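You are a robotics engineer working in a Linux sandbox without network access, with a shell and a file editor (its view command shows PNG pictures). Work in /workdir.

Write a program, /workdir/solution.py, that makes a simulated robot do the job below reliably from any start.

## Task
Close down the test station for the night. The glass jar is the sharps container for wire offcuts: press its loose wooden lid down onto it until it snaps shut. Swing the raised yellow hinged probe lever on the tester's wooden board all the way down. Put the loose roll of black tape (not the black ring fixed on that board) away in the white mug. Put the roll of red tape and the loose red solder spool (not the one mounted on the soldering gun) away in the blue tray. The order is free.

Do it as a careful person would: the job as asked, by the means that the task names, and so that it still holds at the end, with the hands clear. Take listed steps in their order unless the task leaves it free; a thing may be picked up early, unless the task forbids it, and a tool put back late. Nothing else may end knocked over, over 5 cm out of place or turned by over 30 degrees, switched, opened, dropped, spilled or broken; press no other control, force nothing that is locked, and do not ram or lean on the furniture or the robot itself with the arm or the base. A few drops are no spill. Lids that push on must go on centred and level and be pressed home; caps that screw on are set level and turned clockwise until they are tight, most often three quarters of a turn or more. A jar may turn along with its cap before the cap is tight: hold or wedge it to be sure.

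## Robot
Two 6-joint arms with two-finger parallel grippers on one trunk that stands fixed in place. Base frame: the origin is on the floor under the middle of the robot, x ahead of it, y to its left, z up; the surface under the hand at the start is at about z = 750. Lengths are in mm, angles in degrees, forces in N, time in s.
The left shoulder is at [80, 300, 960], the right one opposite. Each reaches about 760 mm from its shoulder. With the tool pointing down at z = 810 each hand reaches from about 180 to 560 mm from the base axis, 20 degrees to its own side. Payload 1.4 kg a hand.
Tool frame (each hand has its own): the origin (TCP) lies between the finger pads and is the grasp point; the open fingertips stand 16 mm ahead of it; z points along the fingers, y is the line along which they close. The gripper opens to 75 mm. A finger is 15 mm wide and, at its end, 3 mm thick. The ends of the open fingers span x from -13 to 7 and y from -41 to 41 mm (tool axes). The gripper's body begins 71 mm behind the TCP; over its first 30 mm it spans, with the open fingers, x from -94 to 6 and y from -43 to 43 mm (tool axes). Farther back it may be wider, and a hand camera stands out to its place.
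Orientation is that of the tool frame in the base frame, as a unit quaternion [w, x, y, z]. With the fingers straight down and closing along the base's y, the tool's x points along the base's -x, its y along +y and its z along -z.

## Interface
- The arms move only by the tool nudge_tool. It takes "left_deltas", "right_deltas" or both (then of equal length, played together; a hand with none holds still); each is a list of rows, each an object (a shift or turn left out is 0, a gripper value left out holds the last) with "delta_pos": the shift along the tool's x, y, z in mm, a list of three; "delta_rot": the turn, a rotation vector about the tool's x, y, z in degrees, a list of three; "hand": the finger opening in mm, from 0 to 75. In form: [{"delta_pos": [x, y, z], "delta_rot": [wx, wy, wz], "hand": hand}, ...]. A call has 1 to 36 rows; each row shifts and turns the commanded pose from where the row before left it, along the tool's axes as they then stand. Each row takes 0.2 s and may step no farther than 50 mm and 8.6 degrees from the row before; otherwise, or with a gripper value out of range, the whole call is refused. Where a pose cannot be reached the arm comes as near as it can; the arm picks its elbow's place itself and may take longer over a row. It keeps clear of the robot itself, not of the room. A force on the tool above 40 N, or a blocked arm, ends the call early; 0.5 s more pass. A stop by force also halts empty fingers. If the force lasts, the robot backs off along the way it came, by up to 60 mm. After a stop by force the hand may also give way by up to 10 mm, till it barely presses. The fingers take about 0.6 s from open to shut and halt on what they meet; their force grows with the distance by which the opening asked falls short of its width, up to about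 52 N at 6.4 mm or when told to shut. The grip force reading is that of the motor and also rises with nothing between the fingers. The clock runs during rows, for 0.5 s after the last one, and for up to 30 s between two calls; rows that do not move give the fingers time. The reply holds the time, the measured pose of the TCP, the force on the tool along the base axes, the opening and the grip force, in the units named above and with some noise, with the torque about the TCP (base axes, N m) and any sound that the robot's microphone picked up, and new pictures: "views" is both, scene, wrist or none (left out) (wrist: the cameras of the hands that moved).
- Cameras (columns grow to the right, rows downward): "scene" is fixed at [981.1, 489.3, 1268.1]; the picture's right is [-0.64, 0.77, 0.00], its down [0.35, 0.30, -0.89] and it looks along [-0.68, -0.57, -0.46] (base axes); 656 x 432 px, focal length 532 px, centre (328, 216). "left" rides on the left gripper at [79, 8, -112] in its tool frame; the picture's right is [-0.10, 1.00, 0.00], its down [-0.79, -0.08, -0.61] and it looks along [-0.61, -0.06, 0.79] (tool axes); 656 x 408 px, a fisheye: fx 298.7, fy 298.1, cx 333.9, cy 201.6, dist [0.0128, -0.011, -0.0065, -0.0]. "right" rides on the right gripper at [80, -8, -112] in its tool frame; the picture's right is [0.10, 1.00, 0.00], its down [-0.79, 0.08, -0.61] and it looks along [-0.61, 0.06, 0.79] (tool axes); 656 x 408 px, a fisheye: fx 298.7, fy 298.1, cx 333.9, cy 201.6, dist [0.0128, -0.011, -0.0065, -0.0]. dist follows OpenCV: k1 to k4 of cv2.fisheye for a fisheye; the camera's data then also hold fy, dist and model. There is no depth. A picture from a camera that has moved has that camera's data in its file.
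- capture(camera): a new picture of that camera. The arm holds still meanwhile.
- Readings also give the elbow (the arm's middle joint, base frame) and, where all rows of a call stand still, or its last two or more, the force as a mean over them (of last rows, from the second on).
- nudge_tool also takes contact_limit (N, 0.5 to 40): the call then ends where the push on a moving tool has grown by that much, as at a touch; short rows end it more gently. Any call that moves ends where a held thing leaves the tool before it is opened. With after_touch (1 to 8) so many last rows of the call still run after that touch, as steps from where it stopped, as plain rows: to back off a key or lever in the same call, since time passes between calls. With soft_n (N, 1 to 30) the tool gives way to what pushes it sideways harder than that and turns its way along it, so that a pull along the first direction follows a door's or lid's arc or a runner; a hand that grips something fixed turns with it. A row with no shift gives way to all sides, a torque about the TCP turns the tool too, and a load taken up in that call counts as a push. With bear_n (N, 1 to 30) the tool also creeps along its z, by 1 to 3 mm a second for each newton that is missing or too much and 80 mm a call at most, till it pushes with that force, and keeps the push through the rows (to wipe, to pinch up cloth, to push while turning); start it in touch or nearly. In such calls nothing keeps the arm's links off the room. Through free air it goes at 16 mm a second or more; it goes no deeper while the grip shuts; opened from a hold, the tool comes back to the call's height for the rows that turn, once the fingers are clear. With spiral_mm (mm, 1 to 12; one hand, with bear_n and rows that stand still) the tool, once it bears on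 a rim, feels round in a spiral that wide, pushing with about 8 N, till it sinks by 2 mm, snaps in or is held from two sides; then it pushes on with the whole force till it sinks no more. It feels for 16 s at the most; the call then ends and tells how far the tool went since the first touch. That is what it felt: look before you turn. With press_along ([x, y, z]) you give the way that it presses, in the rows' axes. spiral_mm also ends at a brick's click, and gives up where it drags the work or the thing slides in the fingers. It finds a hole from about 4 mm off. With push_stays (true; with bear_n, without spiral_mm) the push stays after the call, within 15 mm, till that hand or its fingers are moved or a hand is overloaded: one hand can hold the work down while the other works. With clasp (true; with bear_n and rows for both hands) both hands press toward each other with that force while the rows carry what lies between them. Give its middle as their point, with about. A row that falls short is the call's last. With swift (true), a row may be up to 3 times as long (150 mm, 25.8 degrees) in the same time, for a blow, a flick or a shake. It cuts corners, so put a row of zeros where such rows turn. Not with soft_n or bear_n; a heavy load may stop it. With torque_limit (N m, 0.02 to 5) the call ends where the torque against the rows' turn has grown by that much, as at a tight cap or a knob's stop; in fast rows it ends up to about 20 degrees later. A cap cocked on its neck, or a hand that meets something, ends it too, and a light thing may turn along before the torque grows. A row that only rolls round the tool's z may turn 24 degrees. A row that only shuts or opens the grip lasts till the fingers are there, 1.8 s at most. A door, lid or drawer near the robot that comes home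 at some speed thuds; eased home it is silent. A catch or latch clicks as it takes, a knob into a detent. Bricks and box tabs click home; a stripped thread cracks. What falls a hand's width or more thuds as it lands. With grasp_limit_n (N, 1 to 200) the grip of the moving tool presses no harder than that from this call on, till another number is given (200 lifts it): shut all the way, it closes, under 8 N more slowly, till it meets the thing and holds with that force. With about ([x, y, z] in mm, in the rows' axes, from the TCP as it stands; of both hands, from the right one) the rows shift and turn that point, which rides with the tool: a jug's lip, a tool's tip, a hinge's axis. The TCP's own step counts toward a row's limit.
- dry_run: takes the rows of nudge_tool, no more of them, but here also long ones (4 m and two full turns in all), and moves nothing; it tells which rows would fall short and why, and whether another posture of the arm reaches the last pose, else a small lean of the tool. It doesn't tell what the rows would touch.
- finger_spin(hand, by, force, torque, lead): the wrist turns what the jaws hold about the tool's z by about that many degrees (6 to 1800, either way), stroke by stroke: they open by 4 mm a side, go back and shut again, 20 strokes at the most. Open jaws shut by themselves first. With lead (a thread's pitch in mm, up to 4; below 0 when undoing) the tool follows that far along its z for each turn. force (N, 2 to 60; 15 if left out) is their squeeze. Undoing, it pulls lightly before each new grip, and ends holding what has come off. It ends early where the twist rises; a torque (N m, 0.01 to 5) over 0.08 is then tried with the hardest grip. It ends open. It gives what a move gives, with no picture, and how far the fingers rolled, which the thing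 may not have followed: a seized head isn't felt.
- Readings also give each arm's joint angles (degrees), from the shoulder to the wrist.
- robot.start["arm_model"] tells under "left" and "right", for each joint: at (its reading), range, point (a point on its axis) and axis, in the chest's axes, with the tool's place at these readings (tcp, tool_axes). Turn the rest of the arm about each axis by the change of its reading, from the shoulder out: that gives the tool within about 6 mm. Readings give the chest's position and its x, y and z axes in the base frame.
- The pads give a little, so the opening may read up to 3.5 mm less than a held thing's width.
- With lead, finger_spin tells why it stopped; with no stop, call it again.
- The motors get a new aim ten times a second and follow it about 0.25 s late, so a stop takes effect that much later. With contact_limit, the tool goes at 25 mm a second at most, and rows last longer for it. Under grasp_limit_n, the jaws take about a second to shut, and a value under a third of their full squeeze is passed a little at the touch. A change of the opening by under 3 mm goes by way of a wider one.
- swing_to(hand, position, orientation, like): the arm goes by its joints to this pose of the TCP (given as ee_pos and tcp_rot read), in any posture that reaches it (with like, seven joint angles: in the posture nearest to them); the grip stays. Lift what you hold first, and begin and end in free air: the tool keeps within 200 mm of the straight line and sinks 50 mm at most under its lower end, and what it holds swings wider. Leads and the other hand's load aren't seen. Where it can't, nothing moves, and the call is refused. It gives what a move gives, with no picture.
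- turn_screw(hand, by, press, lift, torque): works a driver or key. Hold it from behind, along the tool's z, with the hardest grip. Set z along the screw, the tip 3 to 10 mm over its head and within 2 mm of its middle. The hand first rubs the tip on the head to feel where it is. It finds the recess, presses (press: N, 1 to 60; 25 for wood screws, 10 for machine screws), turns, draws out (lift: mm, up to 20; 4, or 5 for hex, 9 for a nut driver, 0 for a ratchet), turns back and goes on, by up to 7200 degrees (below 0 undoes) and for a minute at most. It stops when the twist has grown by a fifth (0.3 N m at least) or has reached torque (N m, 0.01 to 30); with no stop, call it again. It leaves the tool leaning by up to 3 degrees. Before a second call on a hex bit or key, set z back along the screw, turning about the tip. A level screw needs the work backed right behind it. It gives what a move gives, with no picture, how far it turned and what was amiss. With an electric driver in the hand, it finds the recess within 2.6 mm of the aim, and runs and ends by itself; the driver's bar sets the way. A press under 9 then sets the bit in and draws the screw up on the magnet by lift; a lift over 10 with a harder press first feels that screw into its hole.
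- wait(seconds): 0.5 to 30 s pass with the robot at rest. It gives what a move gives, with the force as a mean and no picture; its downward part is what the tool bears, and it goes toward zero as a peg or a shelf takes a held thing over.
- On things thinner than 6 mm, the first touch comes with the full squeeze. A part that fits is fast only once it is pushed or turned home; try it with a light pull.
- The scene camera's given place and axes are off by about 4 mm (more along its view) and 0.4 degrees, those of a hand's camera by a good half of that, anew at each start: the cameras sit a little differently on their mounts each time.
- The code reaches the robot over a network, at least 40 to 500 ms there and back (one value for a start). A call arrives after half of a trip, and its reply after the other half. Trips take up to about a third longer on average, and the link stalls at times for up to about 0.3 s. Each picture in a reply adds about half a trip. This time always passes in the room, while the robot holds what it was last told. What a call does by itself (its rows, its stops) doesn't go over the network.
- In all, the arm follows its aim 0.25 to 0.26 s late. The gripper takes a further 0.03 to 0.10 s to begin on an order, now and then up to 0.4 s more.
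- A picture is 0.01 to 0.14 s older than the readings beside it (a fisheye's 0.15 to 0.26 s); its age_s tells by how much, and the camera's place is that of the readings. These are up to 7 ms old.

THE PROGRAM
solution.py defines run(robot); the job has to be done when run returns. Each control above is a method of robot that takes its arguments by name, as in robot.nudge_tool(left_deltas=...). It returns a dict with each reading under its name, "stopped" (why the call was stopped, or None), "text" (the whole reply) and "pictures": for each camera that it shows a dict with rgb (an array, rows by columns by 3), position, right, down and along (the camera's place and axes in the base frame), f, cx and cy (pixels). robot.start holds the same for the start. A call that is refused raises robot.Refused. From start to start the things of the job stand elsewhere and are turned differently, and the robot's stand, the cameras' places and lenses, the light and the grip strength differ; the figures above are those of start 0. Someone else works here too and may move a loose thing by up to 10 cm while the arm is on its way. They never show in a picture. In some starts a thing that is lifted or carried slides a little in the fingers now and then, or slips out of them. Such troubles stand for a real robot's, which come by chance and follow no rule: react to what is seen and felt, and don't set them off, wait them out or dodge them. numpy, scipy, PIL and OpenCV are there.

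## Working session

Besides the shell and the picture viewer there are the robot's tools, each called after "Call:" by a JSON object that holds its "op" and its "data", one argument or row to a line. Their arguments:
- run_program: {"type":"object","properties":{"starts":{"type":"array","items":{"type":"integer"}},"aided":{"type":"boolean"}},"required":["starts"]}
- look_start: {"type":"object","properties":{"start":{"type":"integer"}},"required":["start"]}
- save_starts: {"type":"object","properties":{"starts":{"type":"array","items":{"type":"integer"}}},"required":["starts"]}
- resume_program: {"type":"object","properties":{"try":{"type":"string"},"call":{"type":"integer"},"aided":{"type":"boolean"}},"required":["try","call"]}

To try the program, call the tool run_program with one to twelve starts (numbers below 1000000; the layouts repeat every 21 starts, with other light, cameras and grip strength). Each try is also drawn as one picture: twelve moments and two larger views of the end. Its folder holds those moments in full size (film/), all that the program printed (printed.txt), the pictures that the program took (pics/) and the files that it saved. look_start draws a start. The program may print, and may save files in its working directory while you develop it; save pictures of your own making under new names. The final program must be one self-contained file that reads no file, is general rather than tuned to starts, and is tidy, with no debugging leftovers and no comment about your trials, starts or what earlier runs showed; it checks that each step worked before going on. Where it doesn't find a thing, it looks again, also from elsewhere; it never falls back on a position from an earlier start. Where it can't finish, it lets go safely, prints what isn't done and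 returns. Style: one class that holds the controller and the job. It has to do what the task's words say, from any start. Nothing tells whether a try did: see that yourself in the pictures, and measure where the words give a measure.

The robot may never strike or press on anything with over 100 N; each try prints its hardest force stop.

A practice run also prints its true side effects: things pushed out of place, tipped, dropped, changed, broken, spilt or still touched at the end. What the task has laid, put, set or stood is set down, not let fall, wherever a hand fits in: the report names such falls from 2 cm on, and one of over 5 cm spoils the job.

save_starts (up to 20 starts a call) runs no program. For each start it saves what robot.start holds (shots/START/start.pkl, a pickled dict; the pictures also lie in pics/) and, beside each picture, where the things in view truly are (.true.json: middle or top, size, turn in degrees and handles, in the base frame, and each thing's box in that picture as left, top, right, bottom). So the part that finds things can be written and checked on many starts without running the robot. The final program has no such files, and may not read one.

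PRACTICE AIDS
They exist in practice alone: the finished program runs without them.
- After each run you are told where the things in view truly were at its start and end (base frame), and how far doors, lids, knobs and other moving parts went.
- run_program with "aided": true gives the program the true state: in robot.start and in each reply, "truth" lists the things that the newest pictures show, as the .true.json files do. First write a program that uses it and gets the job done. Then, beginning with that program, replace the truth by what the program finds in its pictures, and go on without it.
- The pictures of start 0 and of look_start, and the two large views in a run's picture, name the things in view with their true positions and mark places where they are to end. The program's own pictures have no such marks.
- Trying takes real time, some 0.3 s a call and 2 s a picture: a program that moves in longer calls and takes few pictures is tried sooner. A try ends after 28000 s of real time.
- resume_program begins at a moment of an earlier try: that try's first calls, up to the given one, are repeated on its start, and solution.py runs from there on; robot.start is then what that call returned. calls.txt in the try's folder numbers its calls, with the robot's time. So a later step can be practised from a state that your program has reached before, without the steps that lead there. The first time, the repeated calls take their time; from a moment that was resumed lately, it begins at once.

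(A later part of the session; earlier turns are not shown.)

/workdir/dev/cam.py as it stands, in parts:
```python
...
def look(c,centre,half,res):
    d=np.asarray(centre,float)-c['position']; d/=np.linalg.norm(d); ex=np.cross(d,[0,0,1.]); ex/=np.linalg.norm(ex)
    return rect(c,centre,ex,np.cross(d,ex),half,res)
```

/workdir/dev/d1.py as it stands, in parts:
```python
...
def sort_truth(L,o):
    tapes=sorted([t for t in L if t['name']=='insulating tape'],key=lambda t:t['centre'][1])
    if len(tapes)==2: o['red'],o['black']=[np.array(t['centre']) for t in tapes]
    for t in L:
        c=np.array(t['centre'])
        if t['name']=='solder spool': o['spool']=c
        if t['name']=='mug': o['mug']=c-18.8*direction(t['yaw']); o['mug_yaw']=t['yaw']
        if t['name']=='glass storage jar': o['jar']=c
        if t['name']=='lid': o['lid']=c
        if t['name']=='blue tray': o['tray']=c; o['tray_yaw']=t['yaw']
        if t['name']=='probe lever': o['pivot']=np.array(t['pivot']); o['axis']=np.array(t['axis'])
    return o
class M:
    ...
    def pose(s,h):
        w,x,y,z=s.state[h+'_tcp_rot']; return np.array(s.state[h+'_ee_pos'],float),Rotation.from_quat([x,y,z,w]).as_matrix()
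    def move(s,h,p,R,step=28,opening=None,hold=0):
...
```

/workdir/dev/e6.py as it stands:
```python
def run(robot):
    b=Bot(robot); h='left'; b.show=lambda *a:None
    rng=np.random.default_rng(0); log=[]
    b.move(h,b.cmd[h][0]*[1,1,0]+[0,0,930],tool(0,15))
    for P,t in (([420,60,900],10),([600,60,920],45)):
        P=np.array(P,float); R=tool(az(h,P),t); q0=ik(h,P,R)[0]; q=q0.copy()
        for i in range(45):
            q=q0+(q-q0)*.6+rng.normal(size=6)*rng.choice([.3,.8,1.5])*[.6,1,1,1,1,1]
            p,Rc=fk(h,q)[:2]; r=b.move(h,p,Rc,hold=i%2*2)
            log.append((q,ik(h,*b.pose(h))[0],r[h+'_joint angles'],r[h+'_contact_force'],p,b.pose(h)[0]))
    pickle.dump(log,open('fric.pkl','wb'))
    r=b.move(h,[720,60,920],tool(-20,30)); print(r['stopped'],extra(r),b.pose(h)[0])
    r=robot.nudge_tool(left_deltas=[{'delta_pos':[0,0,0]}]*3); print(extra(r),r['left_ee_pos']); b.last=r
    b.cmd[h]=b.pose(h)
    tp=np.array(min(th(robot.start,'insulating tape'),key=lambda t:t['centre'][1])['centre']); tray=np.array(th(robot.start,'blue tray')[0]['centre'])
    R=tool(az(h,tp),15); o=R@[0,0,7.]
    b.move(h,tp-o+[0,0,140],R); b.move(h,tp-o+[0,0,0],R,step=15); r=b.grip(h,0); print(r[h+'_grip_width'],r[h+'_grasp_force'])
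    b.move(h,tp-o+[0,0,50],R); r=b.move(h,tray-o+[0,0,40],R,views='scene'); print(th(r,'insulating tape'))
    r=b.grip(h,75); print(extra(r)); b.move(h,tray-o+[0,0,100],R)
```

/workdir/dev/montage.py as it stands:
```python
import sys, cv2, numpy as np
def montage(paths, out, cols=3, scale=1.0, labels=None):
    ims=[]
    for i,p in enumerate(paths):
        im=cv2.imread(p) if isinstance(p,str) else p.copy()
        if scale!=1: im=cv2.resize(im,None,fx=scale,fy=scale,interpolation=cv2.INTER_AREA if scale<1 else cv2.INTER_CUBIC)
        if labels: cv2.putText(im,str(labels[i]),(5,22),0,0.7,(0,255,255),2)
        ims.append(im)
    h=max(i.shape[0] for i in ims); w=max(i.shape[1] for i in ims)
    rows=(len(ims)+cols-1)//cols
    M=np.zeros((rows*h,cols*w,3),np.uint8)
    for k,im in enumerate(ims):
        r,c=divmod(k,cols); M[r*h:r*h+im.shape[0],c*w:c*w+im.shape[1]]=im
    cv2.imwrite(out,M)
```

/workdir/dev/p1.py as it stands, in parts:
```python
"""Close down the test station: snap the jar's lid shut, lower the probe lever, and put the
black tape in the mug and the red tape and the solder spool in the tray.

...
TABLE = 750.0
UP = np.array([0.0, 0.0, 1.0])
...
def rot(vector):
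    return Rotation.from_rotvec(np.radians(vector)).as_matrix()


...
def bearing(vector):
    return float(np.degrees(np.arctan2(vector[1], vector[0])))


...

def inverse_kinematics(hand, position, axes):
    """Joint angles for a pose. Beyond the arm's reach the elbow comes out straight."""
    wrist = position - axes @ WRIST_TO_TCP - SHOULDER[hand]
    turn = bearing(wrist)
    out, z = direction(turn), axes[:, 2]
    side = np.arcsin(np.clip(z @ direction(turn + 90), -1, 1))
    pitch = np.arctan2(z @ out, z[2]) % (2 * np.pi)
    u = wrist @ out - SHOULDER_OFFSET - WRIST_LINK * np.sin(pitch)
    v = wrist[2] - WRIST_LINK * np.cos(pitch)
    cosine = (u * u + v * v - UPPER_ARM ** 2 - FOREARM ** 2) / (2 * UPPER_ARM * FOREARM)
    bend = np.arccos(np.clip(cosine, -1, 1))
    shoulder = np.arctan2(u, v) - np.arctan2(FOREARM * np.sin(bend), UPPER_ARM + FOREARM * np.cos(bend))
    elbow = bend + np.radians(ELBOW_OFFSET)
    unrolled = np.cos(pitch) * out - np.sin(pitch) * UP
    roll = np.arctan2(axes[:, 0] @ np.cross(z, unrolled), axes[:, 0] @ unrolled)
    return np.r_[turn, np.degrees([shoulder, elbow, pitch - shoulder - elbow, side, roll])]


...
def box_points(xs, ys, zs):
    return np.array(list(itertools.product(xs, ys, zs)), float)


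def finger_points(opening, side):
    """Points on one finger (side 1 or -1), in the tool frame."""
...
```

View /workdir/dev/z.png

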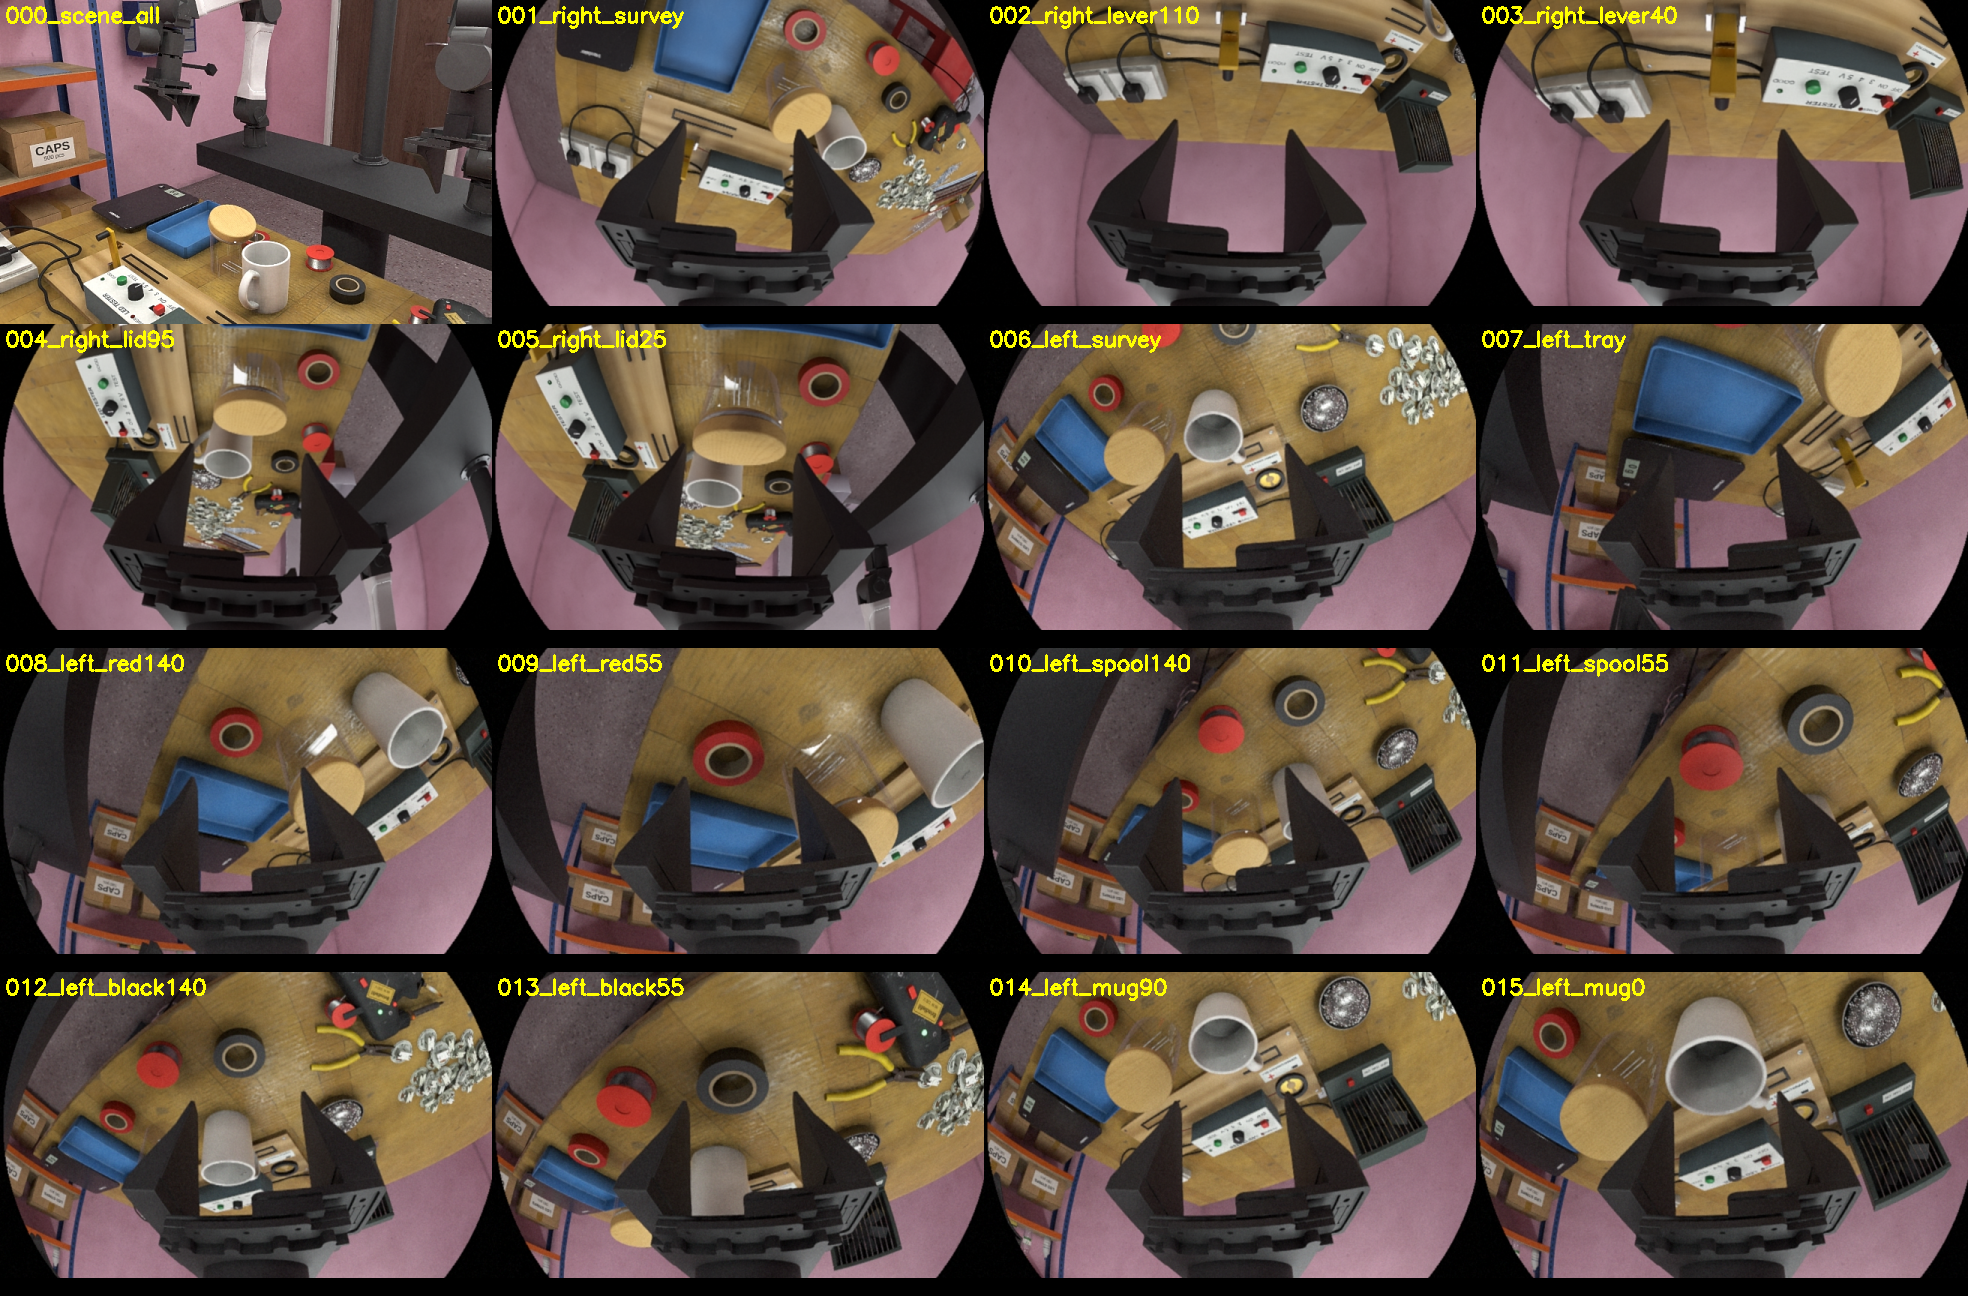

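```bash
cd /workdir; cat > dev/p2.py <<'E'
# ---------------------------------------------------------------------------- the things

# Each colour is a range of (red - green) / sum, of (green - blue) / sum and of brightness.
COLOURS = {
    'red': ((0.17, 1.0), (-0.08, 0.11), (25, 255)),
    'blue': ((-1.0, -0.04), (-1.0, -0.06), (20, 255)),
    'yellow': ((0.04, 0.26), (0.215, 1.0), (30, 255)),
    'white': ((-0.03, 0.07), (-0.015, 0.07), (62, 255)),
    'black': ((-0.05, 0.09), (-0.05, 0.09), (-50, 82)),
    'wood': ((0.02, 0.13), (0.085, 0.19), (95, 255)),
    'card': ((0.0, 0.16), (0.03, 0.2), (70, 255)),
}
COLOUR_BLUR = (0.04, 0.04, 24.0)


def circle(radius, z, count=40, span=(0, 360)):
    angles = np.radians(np.linspace(*span, count, endpoint=False))
    return np.stack([radius * np.cos(angles), radius * np.sin(angles), np.full(count, float(z))], 1)


def cylinder(radius, low, high):
    return np.concatenate([circle(radius, low), circle(radius, high)])


def roll_of_tape(colour):
    return SimpleNamespace(
        z=TABLE + 9.5, radius=31.0, height=19.0, turns=(0,), slack=(0, 0, 0),
        edges=[(cylinder(31, -9.5, 9.5), colour, 1), (circle(20.5, 9.5), colour, -1)],
        spots=[(circle(26, 9.5, 12), colour, True), (circle(19, 9.5, 12), colour, False),
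               (circle(40, -9.5, 8, (-90, 110)), colour, False)])


LEVER_RAISED = 95.0
LEVER_PEG = np.array([76.7, 0.0, 16.0])  # from the hinge, with the lever lying along x
LEVER_BAR = box_points((0, 84), (-10, 10), (-3.5, 3.5))
LEVER_GRIP = cylinder(6, -12, 12) + LEVER_PEG


def lever_shape(angle):
    """The lever about its hinge: y is the hinge's axis, and the lever swings down toward x."""
    swing = rot([0, -angle, 0])
    return SimpleNamespace(
        z=TABLE + 28, radius=30.0, height=120.0, turns=range(0, 360, 45), slack=(0, 0, 20),
        edges=[(LEVER_BAR @ swing.T, 'yellow', 1), (LEVER_GRIP @ swing.T, 'black', 1)],
        spots=[(box_points([0], [0], range(15, 80, 10)), 'yellow', True),
               (box_points([0], (-24, 24), (15, 35, 55)), 'yellow', False)])


# A shape, about its own origin: its height z when at rest, convex outlines with the colour inside
# (1) or outside (-1) of them, and spots that have or lack a colour (their x is toward the camera).
# A fit starts from each of the turns, and may rotate about the base axes by about the slack.
SHAPES = {
    'red tape': roll_of_tape('red'),
    'black tape': roll_of_tape('black'),
    'spool': SimpleNamespace(
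        z=TABLE + 14, radius=27.0, height=28.0, turns=(0,), slack=(0, 0, 0),
        edges=[(cylinder(27, 12, 14), 'red', 1), (cylinder(27, -14, 14), 'red', 1)],
        spots=[(np.concatenate([circle(12, 14, 6), circle(19, 14, 10)]), 'red', True),
               (circle(38, 14, 8, (70, 320)), 'red', False)]),
    'mug': SimpleNamespace(
        z=TABLE + 47.5, radius=39.0, height=95.0, turns=(0,), slack=(0, 0, 0),
        edges=[(cylinder(38.7, -44, 47), 'white', 1), (circle(38.7, 47), 'white', 1)],
        spots=[(box_points([0], (-28, 0, 28), (-25, 0, 25, 45)), 'white', True),
               (box_points([0], (-50, 50), (-30, 0, 30)), 'white', False)]),
    'lid': SimpleNamespace(
        z=TABLE + 91, radius=46.0, height=122.0, turns=(0,), slack=(12, 12, 0),
        edges=[(cylinder(45, -2.5, 12), 'wood', 1), (circle(44.5, 12.5), 'wood', 1)],
        spots=[(np.concatenate([circle(14, 8, 4), circle(32, 8, 10)]), 'wood', True),
               (circle(62, 0, 12), 'wood', False)]),
    'tray': SimpleNamespace(
        z=TABLE + 15, radius=115.0, height=30.0, turns=range(0, 180, 30), slack=(0, 0, 12),
        edges=[(box_points((-94, 94), (-64, 64), (-15, 15)), 'blue', 1)],
        spots=[(np.concatenate([circle(30, 0, 6), circle(58, 0, 14)]), 'blue', True),
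               (circle(125, 0, 12), 'blue', False)]),
    'lever': lever_shape(LEVER_RAISED),
}

# ---------------------------------------------------------------------------- vision


def project(view, points):
    """Pixels of points, in a pinhole or a fisheye camera."""
    x, y, z = np.moveaxis((points - view.position) @ view.axes.T, -1, 0)
    if view.dist is None:
        scale = 1 / np.maximum(z, 1e-3)
    else:
        radius = np.hypot(x, y) + 1e-9
        angle = np.arctan2(radius, z)
        scale = angle * np.polyval([*view.dist[::-1], 1], angle ** 2) / radius
    return np.stack([x * scale, y * scale], -1) * view.focal + view.centre


def sample(image, pixels):
    """Interpolated values at a two-dimensional array of pixels; zero outside the picture."""
    return cv2.remap(image, np.clip(pixels, -9, 9999).astype(np.float32), None, cv2.INTER_LINEAR)


def make_view(picture, covers=()):
    """A picture with its camera and colour maps. Covers are convex sets of points that hide things."""
    rgb = cv2.GaussianBlur(picture['rgb'].astype(np.float32), (0, 0), 0.7)
    view = SimpleNamespace(
        position=np.array(picture['position'], float), rgb=rgb, dist=picture.get('dist'),
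        axes=np.array([picture['right'], picture['down'], picture['along']], float),
        focal=np.array([picture['f'], picture.get('fy', picture['f'])]),
        centre=np.array([picture['cx'], picture['cy']]))
    total = rgb.sum(2)
    features = ((rgb[..., 0] - rgb[..., 1]) / (total + 30), (rgb[..., 1] - rgb[..., 2]) / (total + 30), total / 3)
    view.colour = {}
    for name, ranges in COLOURS.items():
        inside = [np.minimum(feature - low, high - feature) / blur
                  for feature, (low, high), blur in zip(features, ranges, COLOUR_BLUR)]
        view.colour[name] = np.clip(np.min(inside, 0) + 0.5, 0, 1).astype(np.float32)
    view.seen = np.ones(total.shape, np.float32)
    if view.dist is not None:
        rows, columns = np.indices(total.shape)
        view.seen[np.hypot(columns - view.centre[0], rows - view.centre[1]) > 1.06 * view.focal[0]] = 0
    for points in covers:
        cv2.fillConvexPoly(view.seen, cv2.convexHull(project(view, points).round().astype(np.int32)), 0)
    view.seen = cv2.erode(view.seen, np.ones((5, 5)), borderValue=0)
    return view


def spot_score(view, shape, positions):
    """How well the colours fit the shape at each of the positions, from 0 to 1."""
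    toward = (view.position - positions) * [1, 1, 0]
    toward /= np.linalg.norm(toward, axis=1, keepdims=True) + 1e-9
    frames = np.stack([toward, np.cross(UP, toward), np.broadcast_to(UP, toward.shape)], 1)
    score = np.ones(len(positions))
    for points, colour, wanted in shape.spots:
        pixels = project(view, positions[:, None] + points @ frames)
        seen, has = sample(view.seen, pixels), sample(view.colour[colour], pixels)
        score *= ((has if wanted else 1 - has) * seen + (0.3 if wanted else 0.8) * (1 - seen)).mean(1)
    return score


def outline(view, vertices, count):
    """Evenly spaced points on the silhouette of a convex body, with its outward normals in the picture."""
    pixels = project(view, vertices)
    order = cv2.convexHull(pixels.astype(np.float32), returnPoints=False).ravel()
    order = np.append(order, order[0])
    length = np.r_[0, np.cumsum(np.linalg.norm(np.diff(pixels[order], axis=0), axis=1))]
    along = (np.arange(count) + 0.5) / count * length[-1]
    points, behind, ahead = (np.stack([np.interp(along + shift, length, c) for c in vertices[order].T], 1)
                             for shift in (0, -1, 1))
    tangents = project(view, ahead) - project(view, behind)
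    normals = tangents[:, ::-1] * [1, -1]
    return points, normals / (np.linalg.norm(normals, axis=1, keepdims=True) + 1e-9)


def edge_profiles(view, shape, position, axes, reach):
    """For points on the shape's outlines: how much the picture looks like that edge at each half
    pixel along the normal, whether the point is in view, and how a shift or turn would move it."""
    offsets = np.arange(-2 * reach - 4, 2 * reach + 5) / 2
    profiles, seen, slopes = [], [], []
    for index, (vertices, colour, side) in enumerate(shape.edges):
        points, normals = outline(view, position + vertices @ axes.T, 40 if index else 80)
        normals = normals * side
        pixels = project(view, points)
        line = pixels[:, None] + offsets[:, None] * normals[:, None]
        rgb, has, clear = (sample(image, line) for image in (view.rgb, view.colour[colour], view.seen))
        contrast = np.linalg.norm(rgb[:, 6:-2] - rgb[:, 2:-6], axis=2)
        profiles.append(has[:, :-8] * (1 - 0.5 * has[:, 8:]) * contrast / (contrast + 20) * clear[:, 4:-4])
        seen.append(clear[:, len(offsets) // 2])
        shift = np.stack([((project(view, points + e) - pixels) * normals).sum(1) for e in np.eye(3)], 1)
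        slopes.append(np.c_[shift, np.radians(np.cross(points - position, shift))])
    return np.concatenate(profiles), np.concatenate(seen), np.concatenate(slopes)


def fit_shape(view, shape, position, axes, spread, height_doubt):
    """Shift and turn a shape till its outlines lie on the picture's edges (cross-entropy search)."""
    rng = np.random.default_rng(0)
    expected_z = position[2]
    covariance = np.diag(np.square([spread, spread, height_doubt, *shape.slack]))
    reach = 40
    for _ in range(10):
        profiles, seen, slopes = edge_profiles(view, shape, position, axes, reach)
        steps = rng.multivariate_normal(np.zeros(6), covariance, 900, check_valid='ignore')
        moves = steps @ slopes.T
        blur = np.median(moves.std(0))
        profiles = gaussian_filter1d(profiles, max(0.5 * blur, 0.7), axis=1)
        bins = np.clip(np.rint(2 * (moves + reach)), 0, 4 * reach).astype(int)
        merit = profiles[np.arange(len(slopes)), bins].mean(1)
        merit *= 1 - 0.01 * np.square((position[2] + steps[:, 2] - expected_z) / (height_doubt + 1e-3))
        best = steps[np.argsort(merit)[-40:]]
        step, covariance = best.mean(0), 1.8 * np.cov(best.T)
        position, axes = position + step[:3], rot(step[3:]) @ axes
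        reach = int(np.clip(3 * blur + 3, 4, 40))
    profiles, seen, _ = edge_profiles(view, shape, position, axes, 1)
    edges = profiles.max(1).sum() / max(seen.sum(), 0.7 * len(seen))
    spots = spot_score(view, shape, position[None])[0]
    return SimpleNamespace(position=position, axes=axes, edges=edges, spots=spots, score=edges * np.sqrt(spots))


def find_shape(view, shape, centre, radius, z=None):
    """Fits of a shape at the likeliest places within a radius of the centre, best first."""
    steps = np.arange(-radius, radius + 1, 6.0)
    places = box_points(centre[0] + steps, centre[1] + steps, [shape.z if z is None else z])
    places = places[np.linalg.norm(places[:, :2] - centre[:2], axis=1) <= radius]
    scores = spot_score(view, shape, places)
    height_doubt = 0.0 if view.dist is None else 10.0
    floor, fits = max(0.12, 0.4 * scores.max()), []
    while scores.max() > floor and len(fits) < 4:
        place = places[scores.argmax()]
        scores[np.linalg.norm(places - place, axis=1) < max(shape.radius, 40)] = 0
        fits.append(max((fit_shape(view, shape, place, rot([0, 0, turn]), shape.radius / 5, height_doubt)
                         for turn in shape.turns), key=lambda fit: fit.score))
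    return sorted(fits, key=lambda fit: -fit.score)


def hand_covers(position, axes, opening):
    """The parts of a hand that stand in its own camera's picture."""
    body = box_points((-94, 6), (-60, 0, 60), (-68, -110))
    return [position + points @ axes.T for points in (finger_points(opening, 1), finger_points(opening, -1), body)]

E
cat > dev/vt.py <<'E'
import sys,pickle,glob,time,numpy as np,cv2
sys.path.insert(0,'/workdir/dev')
exec(open('/workdir/dev/p1.py').read()+open('/workdir/dev/p2.py').read())
from montage import montage
np.set_printoptions(precision=1,suppress=True,linewidth=190)
KEY={'red tape':'red','black tape':'black','spool':'spool','mug':'mug','lid':'lid','tray':'tray','lever':'pivot'}
def pose_of(st,h):
    w,x,y,z=st[h+'_tcp_rot']; return np.array(st[h+'_ee_pos'],float),Rotation.from_quat([x,y,z,w]).as_matrix()
def load(f):
    d=pickle.load(open(f,'rb')); h=d['cam']
    cov=hand_covers(*pose_of(d['state'],h),d['state'][h+'_grip_width']) if h!='scene' else ()
    d['view']=make_view(d['pic'],cov)
    for t in d.get('truth',[]):
        if t['name']=='insulating tape' and 'T' in d:
            c=np.array(t['centre']); k='red' if np.linalg.norm(c-d['T']['red'])<np.linalg.norm(c-d['T']['black']) else 'black'; d['T'][k]=c
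    return d
def draw(view,pic,shape,fit,size=220,label=''):
    P=[outline(view,fit.position+v@fit.axes.T,50)[0] for v,_,_ in shape.edges]; uv=project(view,np.concatenate(P))
    c=(uv.max(0)+uv.min(0))/2; k=size/(np.ptp(uv,axis=0).max()*1.35+6)
    im=cv2.warpAffine(pic['rgb'][...,::-1].copy(),np.array([[k,0,size/2-k*c[0]],[0,k,size/2-k*c[1]]]),(size,size),flags=cv2.INTER_CUBIC)
    for u in (uv-c)*k+size/2: cv2.circle(im,(int(u[0]*16),int(u[1]*16)),14,(0,255,0),-1,cv2.LINE_AA,4)
    cv2.putText(im,label,(2,12),0,.42,(255,255,0),1); return im
def err(name,fit,T):
    e=fit.position-T[KEY[name]]; x=''
    if name=='tray': x=(bearing(fit.axes[:,1])-T['tray_yaw']+90)%180-90
    if name=='lever': x=(bearing(fit.axes[:,1])-bearing(T['axis'])+180)%360-180
    if name=='lid': n=fit.axes[:,2]; x=np.array([np.degrees(np.arccos(n[2])),(bearing(n)-bearing(T['jar']-T['lid'])+180)%360-180])
    return e,np.round(x,1) if not isinstance(x,str) else ''
E
cat > dev/t_close.py <<'E'
from vt import *
tags={'lever110':'lever','lever40':'lever','lid95':'lid','lid25':'lid','tray':'tray','red140':'red tape','red55':'red tape','spool140':'spool','spool55':'spool','black140':'black tape','black55':'black tape','mug90':'mug','mug0':'mug'}
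sel=sys.argv[1].split(','); ims=[]
for tag in sel:
    name=tags[tag]; sh=SHAPES[name]
    for f in sorted(glob.glob(f'/workdir/runs/015_*/snap*_{tag}.pkl')):
        d=load(f); t=time.time(); F=find_shape(d['view'],sh,d['T'][KEY[name]],110); t=time.time()-t; s=f.split('/')[3][9:]
        if not F: print(tag,s,'none'); ims.append(np.zeros((220,220,3),np.uint8)); continue
        print(tag,s,*err(name,F[0],d['T']),'e%.2f s%.2f'%(F[0].edges,F[0].spots),['%.2f'%f.score for f in F],'%.1fs'%t)
        ims.append(draw(d['view'],d['pic'],sh,F[0],label=f'{tag} {s} {F[0].score:.2f}'))
montage(ims,'/workdir/dev/z.png',cols=8)
E
cd dev; python3 t_close.py red55,spool55,black55,lid25,mug0,lever40
```

```text
red55 21 [ 0.9 -0.   1.4]  e0.60 s1.00 ['0.60', '0.02'] 0.0s
red55 23 [ 0.2 -4.2  2.7]  e0.59 s1.00 ['0.59', '0.04', '0.00'] 0.1s
red55 24 [ -4.5 -16.5   1.1]  e0.56 s1.00 ['0.56'] 0.0s
red55 27 [ 1.3  0.5 -5.2]  e0.67 s0.94 ['0.65', '0.09', '0.05', '0.04'] 0.1s
red55 30 [-0.1  1.5 -0.2]  e0.58 s1.00 ['0.58'] 0.0s
red55 33 [-0.8 -0.2  0.1]  e0.60 s1.00 ['0.60', '0.14'] 0.0s
red55 36 [-1.1 -9.6  9.6]  e0.62 s1.00 ['0.62'] 0.0s
red55 40 [ 0.4 -3.5  2. ]  e0.59 s1.00 ['0.59', '0.06', '0.00'] 0.1s
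spool55 21 [ 0.2 -0.6 -0.1]  e0.59 s1.00 ['0.59', '0.34', '0.22'] 0.1s
spool55 23 [ 1.7 -3.4  0.2]  e0.64 s1.00 ['0.64', '0.33', '0.24'] 0.1s
spool55 24 [ -3.2 -16.   -0.7]  e0.58 s0.98 ['0.57'] 0.0s
spool55 27 [ 0.9  1.9 -5.1]  e0.67 s1.00 ['0.67', '0.42'] 0.0s
spool55 30 [ 0.8 -0.3 -2.1]  e0.60 s1.00 ['0.60', '0.37', '0.23'] 0.1s
spool55 33 [-1.  -1.6 -1.8]  e0.63 s1.00 ['0.63', '0.38'] 0.0s
spool55 36 [ 0.7 -6.7  7. ]  e0.65 s1.00 ['0.65', '0.32', '0.05'] 0.1s
spool55 40 [ 0.7 -3.6  0.6]  e0.60 s1.00 ['0.60', '0.35', '0.32'] 0.1s
black55 21 [ 2.  -0.4  1.1]  e0.60 s0.99 ['0.60'] 0.0s
black55 23 [3.  0.  1.4]  e0.60 s1.00 ['0.60', '0.06'] 0.0s
black55 24 [  1.4 -11.7  -2.1]  e0.50 s1.00 ['0.50', '0.11', '0.04', '0.02'] 0.1s
black55 27 [ 1.7  0.7 -6. ]  e0.60 s0.95 ['0.59'] 0.0s
black55 30 [ 1.7 -0.2 -2.8]  e0.58 s1.00 ['0.58'] 0.0s
black55 33 [-1.8 -4.3 -1.4]  e0.61 s1.00 ['0.61', '0.09', '0.05', '0.05'] 0.1s
black55 36 [ 3.3 -4.8  7.9]  e0.66 s0.99 ['0.66', '0.03'] 0.0s
black55 40 [ 3.5 -1.4  1.1]  e0.55 s0.95 ['0.54'] 0.0s
lid25 21 [13.7 24.1 -7.5] [23.4  3.1] e0.48 s0.57 ['0.36', '0.14', '0.12', '0.10'] 0.1s
lid25 23 [13.2 24.4 -5.8] [23.1 -5.5] e0.47 s0.42 ['0.30', '0.27', '0.12', '0.10'] 0.1s
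lid25 24 [ -1.7  22.5 -17.4] [26.4 -1. ] e0.52 s0.63 ['0.41', '0.14', '0.12', '0.10'] 0.1s
lid25 27 [15.2 35.3 -1.7] [ 21.2 -11.8] e0.52 s0.59 ['0.40', '0.33', '0.13', '0.12'] 0.1s
lid25 30 [20.4 80.   5.9] [ 28.  -27.4] e0.41 s0.50 ['0.29', '0.26', '0.22', '0.13'] 0.1s
lid25 33 [ 8.9 17.6 -7.8] [ 27.1 -10.3] e0.53 s0.46 ['0.36', '0.34', '0.14', '0.11'] 0.1s
lid25 36 [ 17.2  18.1 -16.5] [26.3 -1.1] e0.49 s0.65 ['0.40', '0.12', '0.12', '0.08'] 0.1s
lid25 40 [17.3 34.7 -7.3] [21.9 -5.7] e0.50 s0.67 ['0.41', '0.12', '0.11', '0.04'] 0.1s
mug0 21 [-1.4  0.1  4.8]  e0.61 s0.88 ['0.57', '0.57', '0.56', '0.14'] 0.1s
mug0 23 [ 0.7 -2.8 10.2]  e0.51 s0.60 ['0.40', '0.40', '0.40', '0.13'] 0.1s
mug0 24 [  5.5 -15.8  -1.3]  e0.59 s0.72 ['0.50', '0.50', '0.50', '0.15'] 0.1s
mug0 27 [ 0.1  3.7 -0.3]  e0.49 s0.62 ['0.39', '0.39', '0.39', '0.38'] 0.1s
mug0 30 [-0.5  1.5  0.9]  e0.57 s0.80 ['0.51', '0.51', '0.27', '0.22'] 0.1s
mug0 33 [-4.4 -4.5  2.4]  e0.57 s0.68 ['0.47', '0.47', '0.47', '0.35'] 0.1s
mug0 36 [  2.3 -13.2  16.3]  e0.47 s1.00 ['0.47', '0.47', '0.44', '0.03'] 0.1s
mug0 40 [ 2.2 -4.5  8.6]  e0.56 s0.92 ['0.54', '0.53', '0.37', '0.10'] 0.1s
lever40 21 [  7.1  -4.1 -15.9] -179.8 e0.42 s0.94 ['0.41', '0.35'] 0.3s
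lever40 23 [  2.2  -0.9 -10. ] 179.6 e0.41 s0.86 ['0.38', '0.33'] 0.3s
lever40 24 [ 12.5  -5.8 -14.3] -176.0 e0.40 s0.87 ['0.38', '0.33'] 0.3s
lever40 27 [-7.6 23.3 24.5] 69.6 e0.32 s1.00 ['0.32', '0.28'] 0.3s
lever40 30 [  3.2  -5.3 -16.7] -175.9 e0.47 s0.88 ['0.44', '0.36'] 0.3s
lever40 33 [ 11.7  -3.4 -13.7] 179.5 e0.46 s0.93 ['0.45', '0.38', '0.36'] 0.5s
lever40 36 [  7.2  -7.  -15.9] -178.8 e0.44 s0.90 ['0.42', '0.35'] 0.3s
lever40 40 [20.8 -6.5 -4.1] 164.3 e0.38 s0.81 ['0.34', '0.34'] 0.3s
```

View /workdir/dev/z.png

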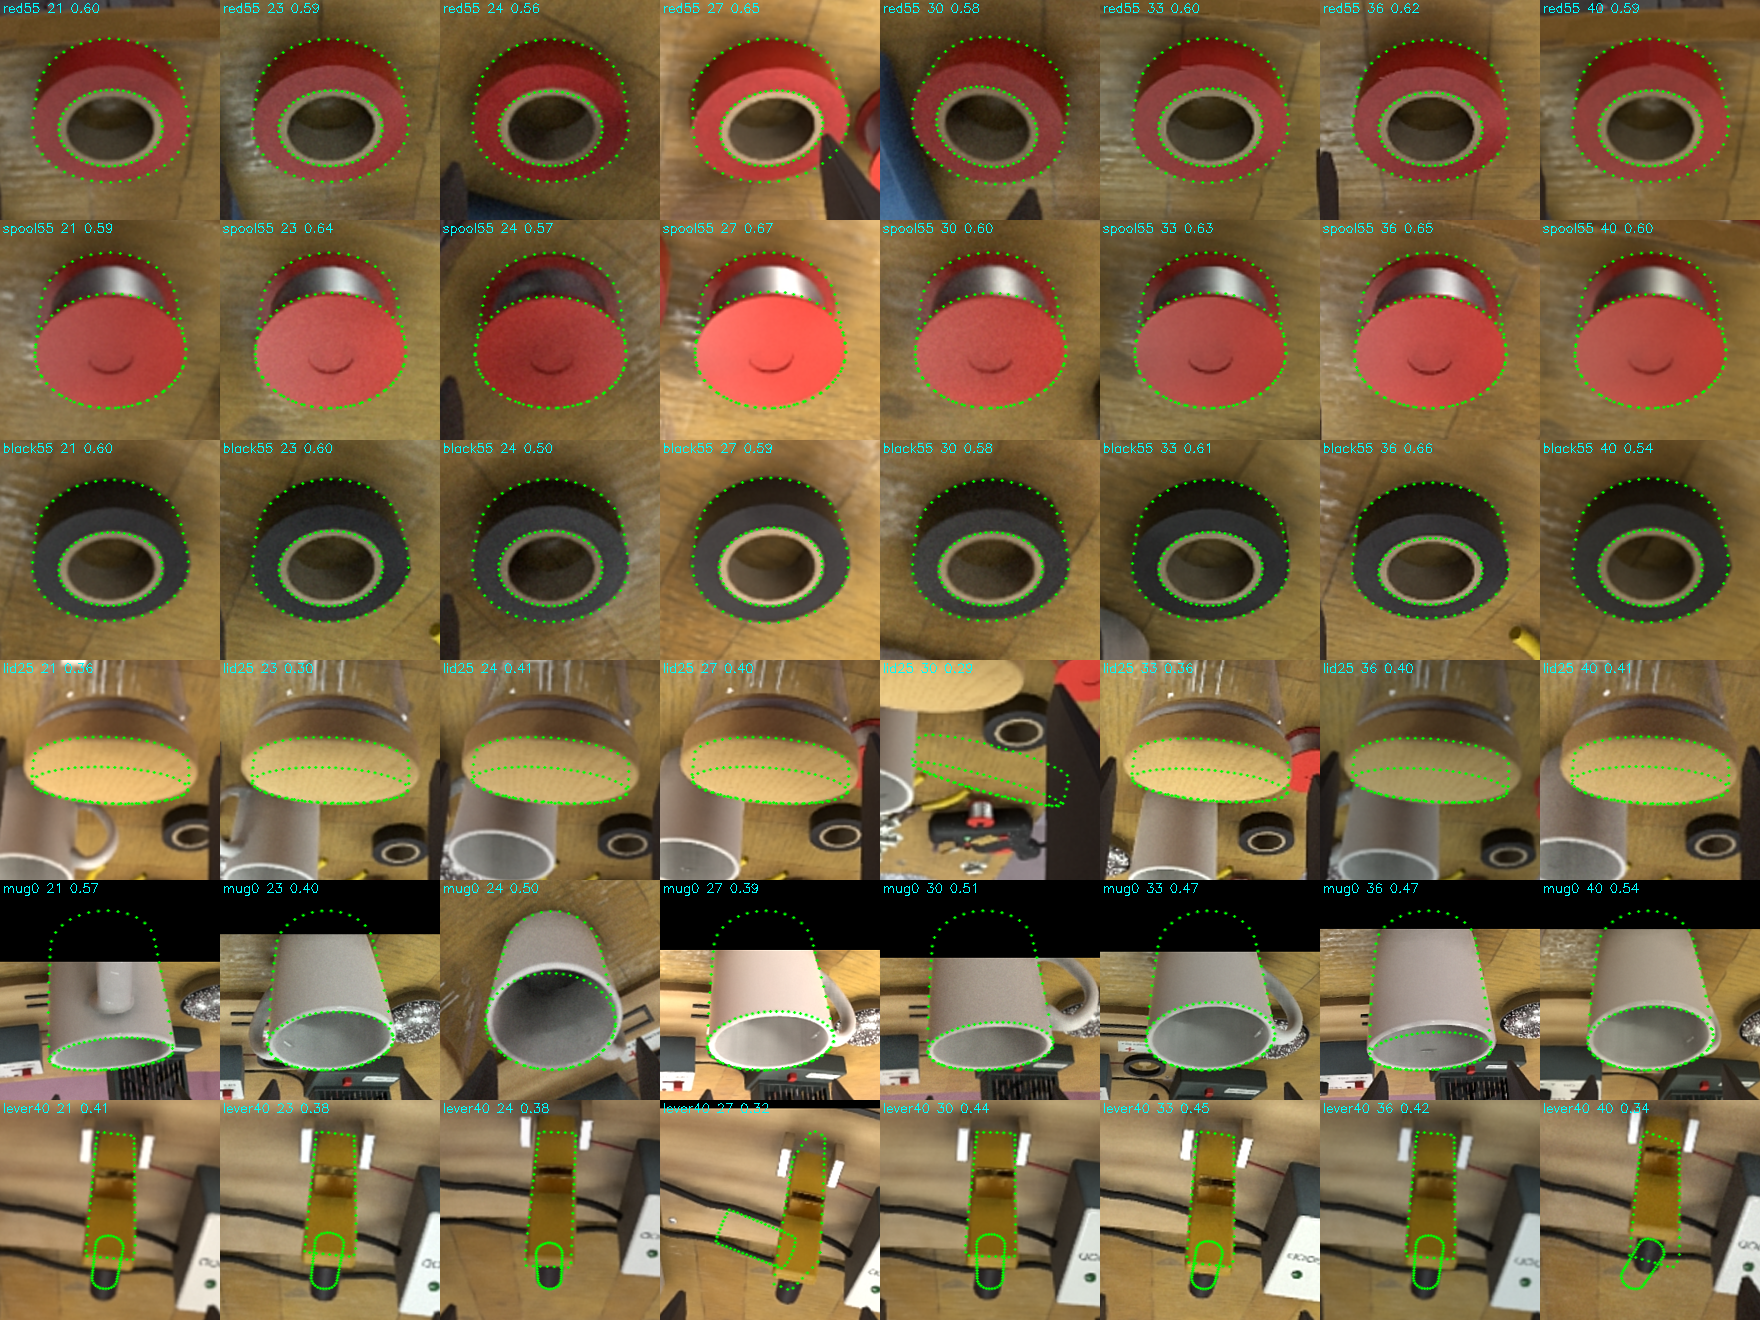

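```bash
cd /workdir/dev; cat > t_zoom.py <<'E'
from vt import *
from cam import look,rect
ims=[]
for f in ['015_start24/snap_000_scene_all','015_start24/snap_007_left_tray','015_start27/snap_007_left_tray','015_start33/snap_007_left_tray','015_start33/snap_003_right_lever40','015_start23/snap_000_scene_all']:
    d=load(f'/workdir/runs/{f}.pkl'); T=d['T']; fr=np.cross(UP,T['axis']); c={k:(np.array(v) if k in('position','right','down','along') else v) for k,v in d['pic'].items()}
    ims.append(look(c,T['pivot']+[0,0,40],(45,70),.28))
for f in ['015_start27/snap_005_right_lid25','015_start21/snap_005_right_lid25','015_start27/snap_007_left_tray','015_start30/snap_009_left_red55']:
    d=load(f'/workdir/runs/{f}.pkl'); T=d['T']; c={k:(np.array(v) if k in('position','right','down','along') else v) for k,v in d['pic'].items()}
    ims.append(look(c,T['lid'],(62,52),.26))
a=np.hstack(ims[:6]); b=np.hstack(ims[6:]); w=max(a.shape[1],b.shape[1])
cv2.imwrite('z.png',np.vstack([np.pad(x,((0,0),(0,w-x.shape[1]),(0,0))) for x in (a,b)]))
E
python3 t_zoom.py
```

```text
(no output)
```

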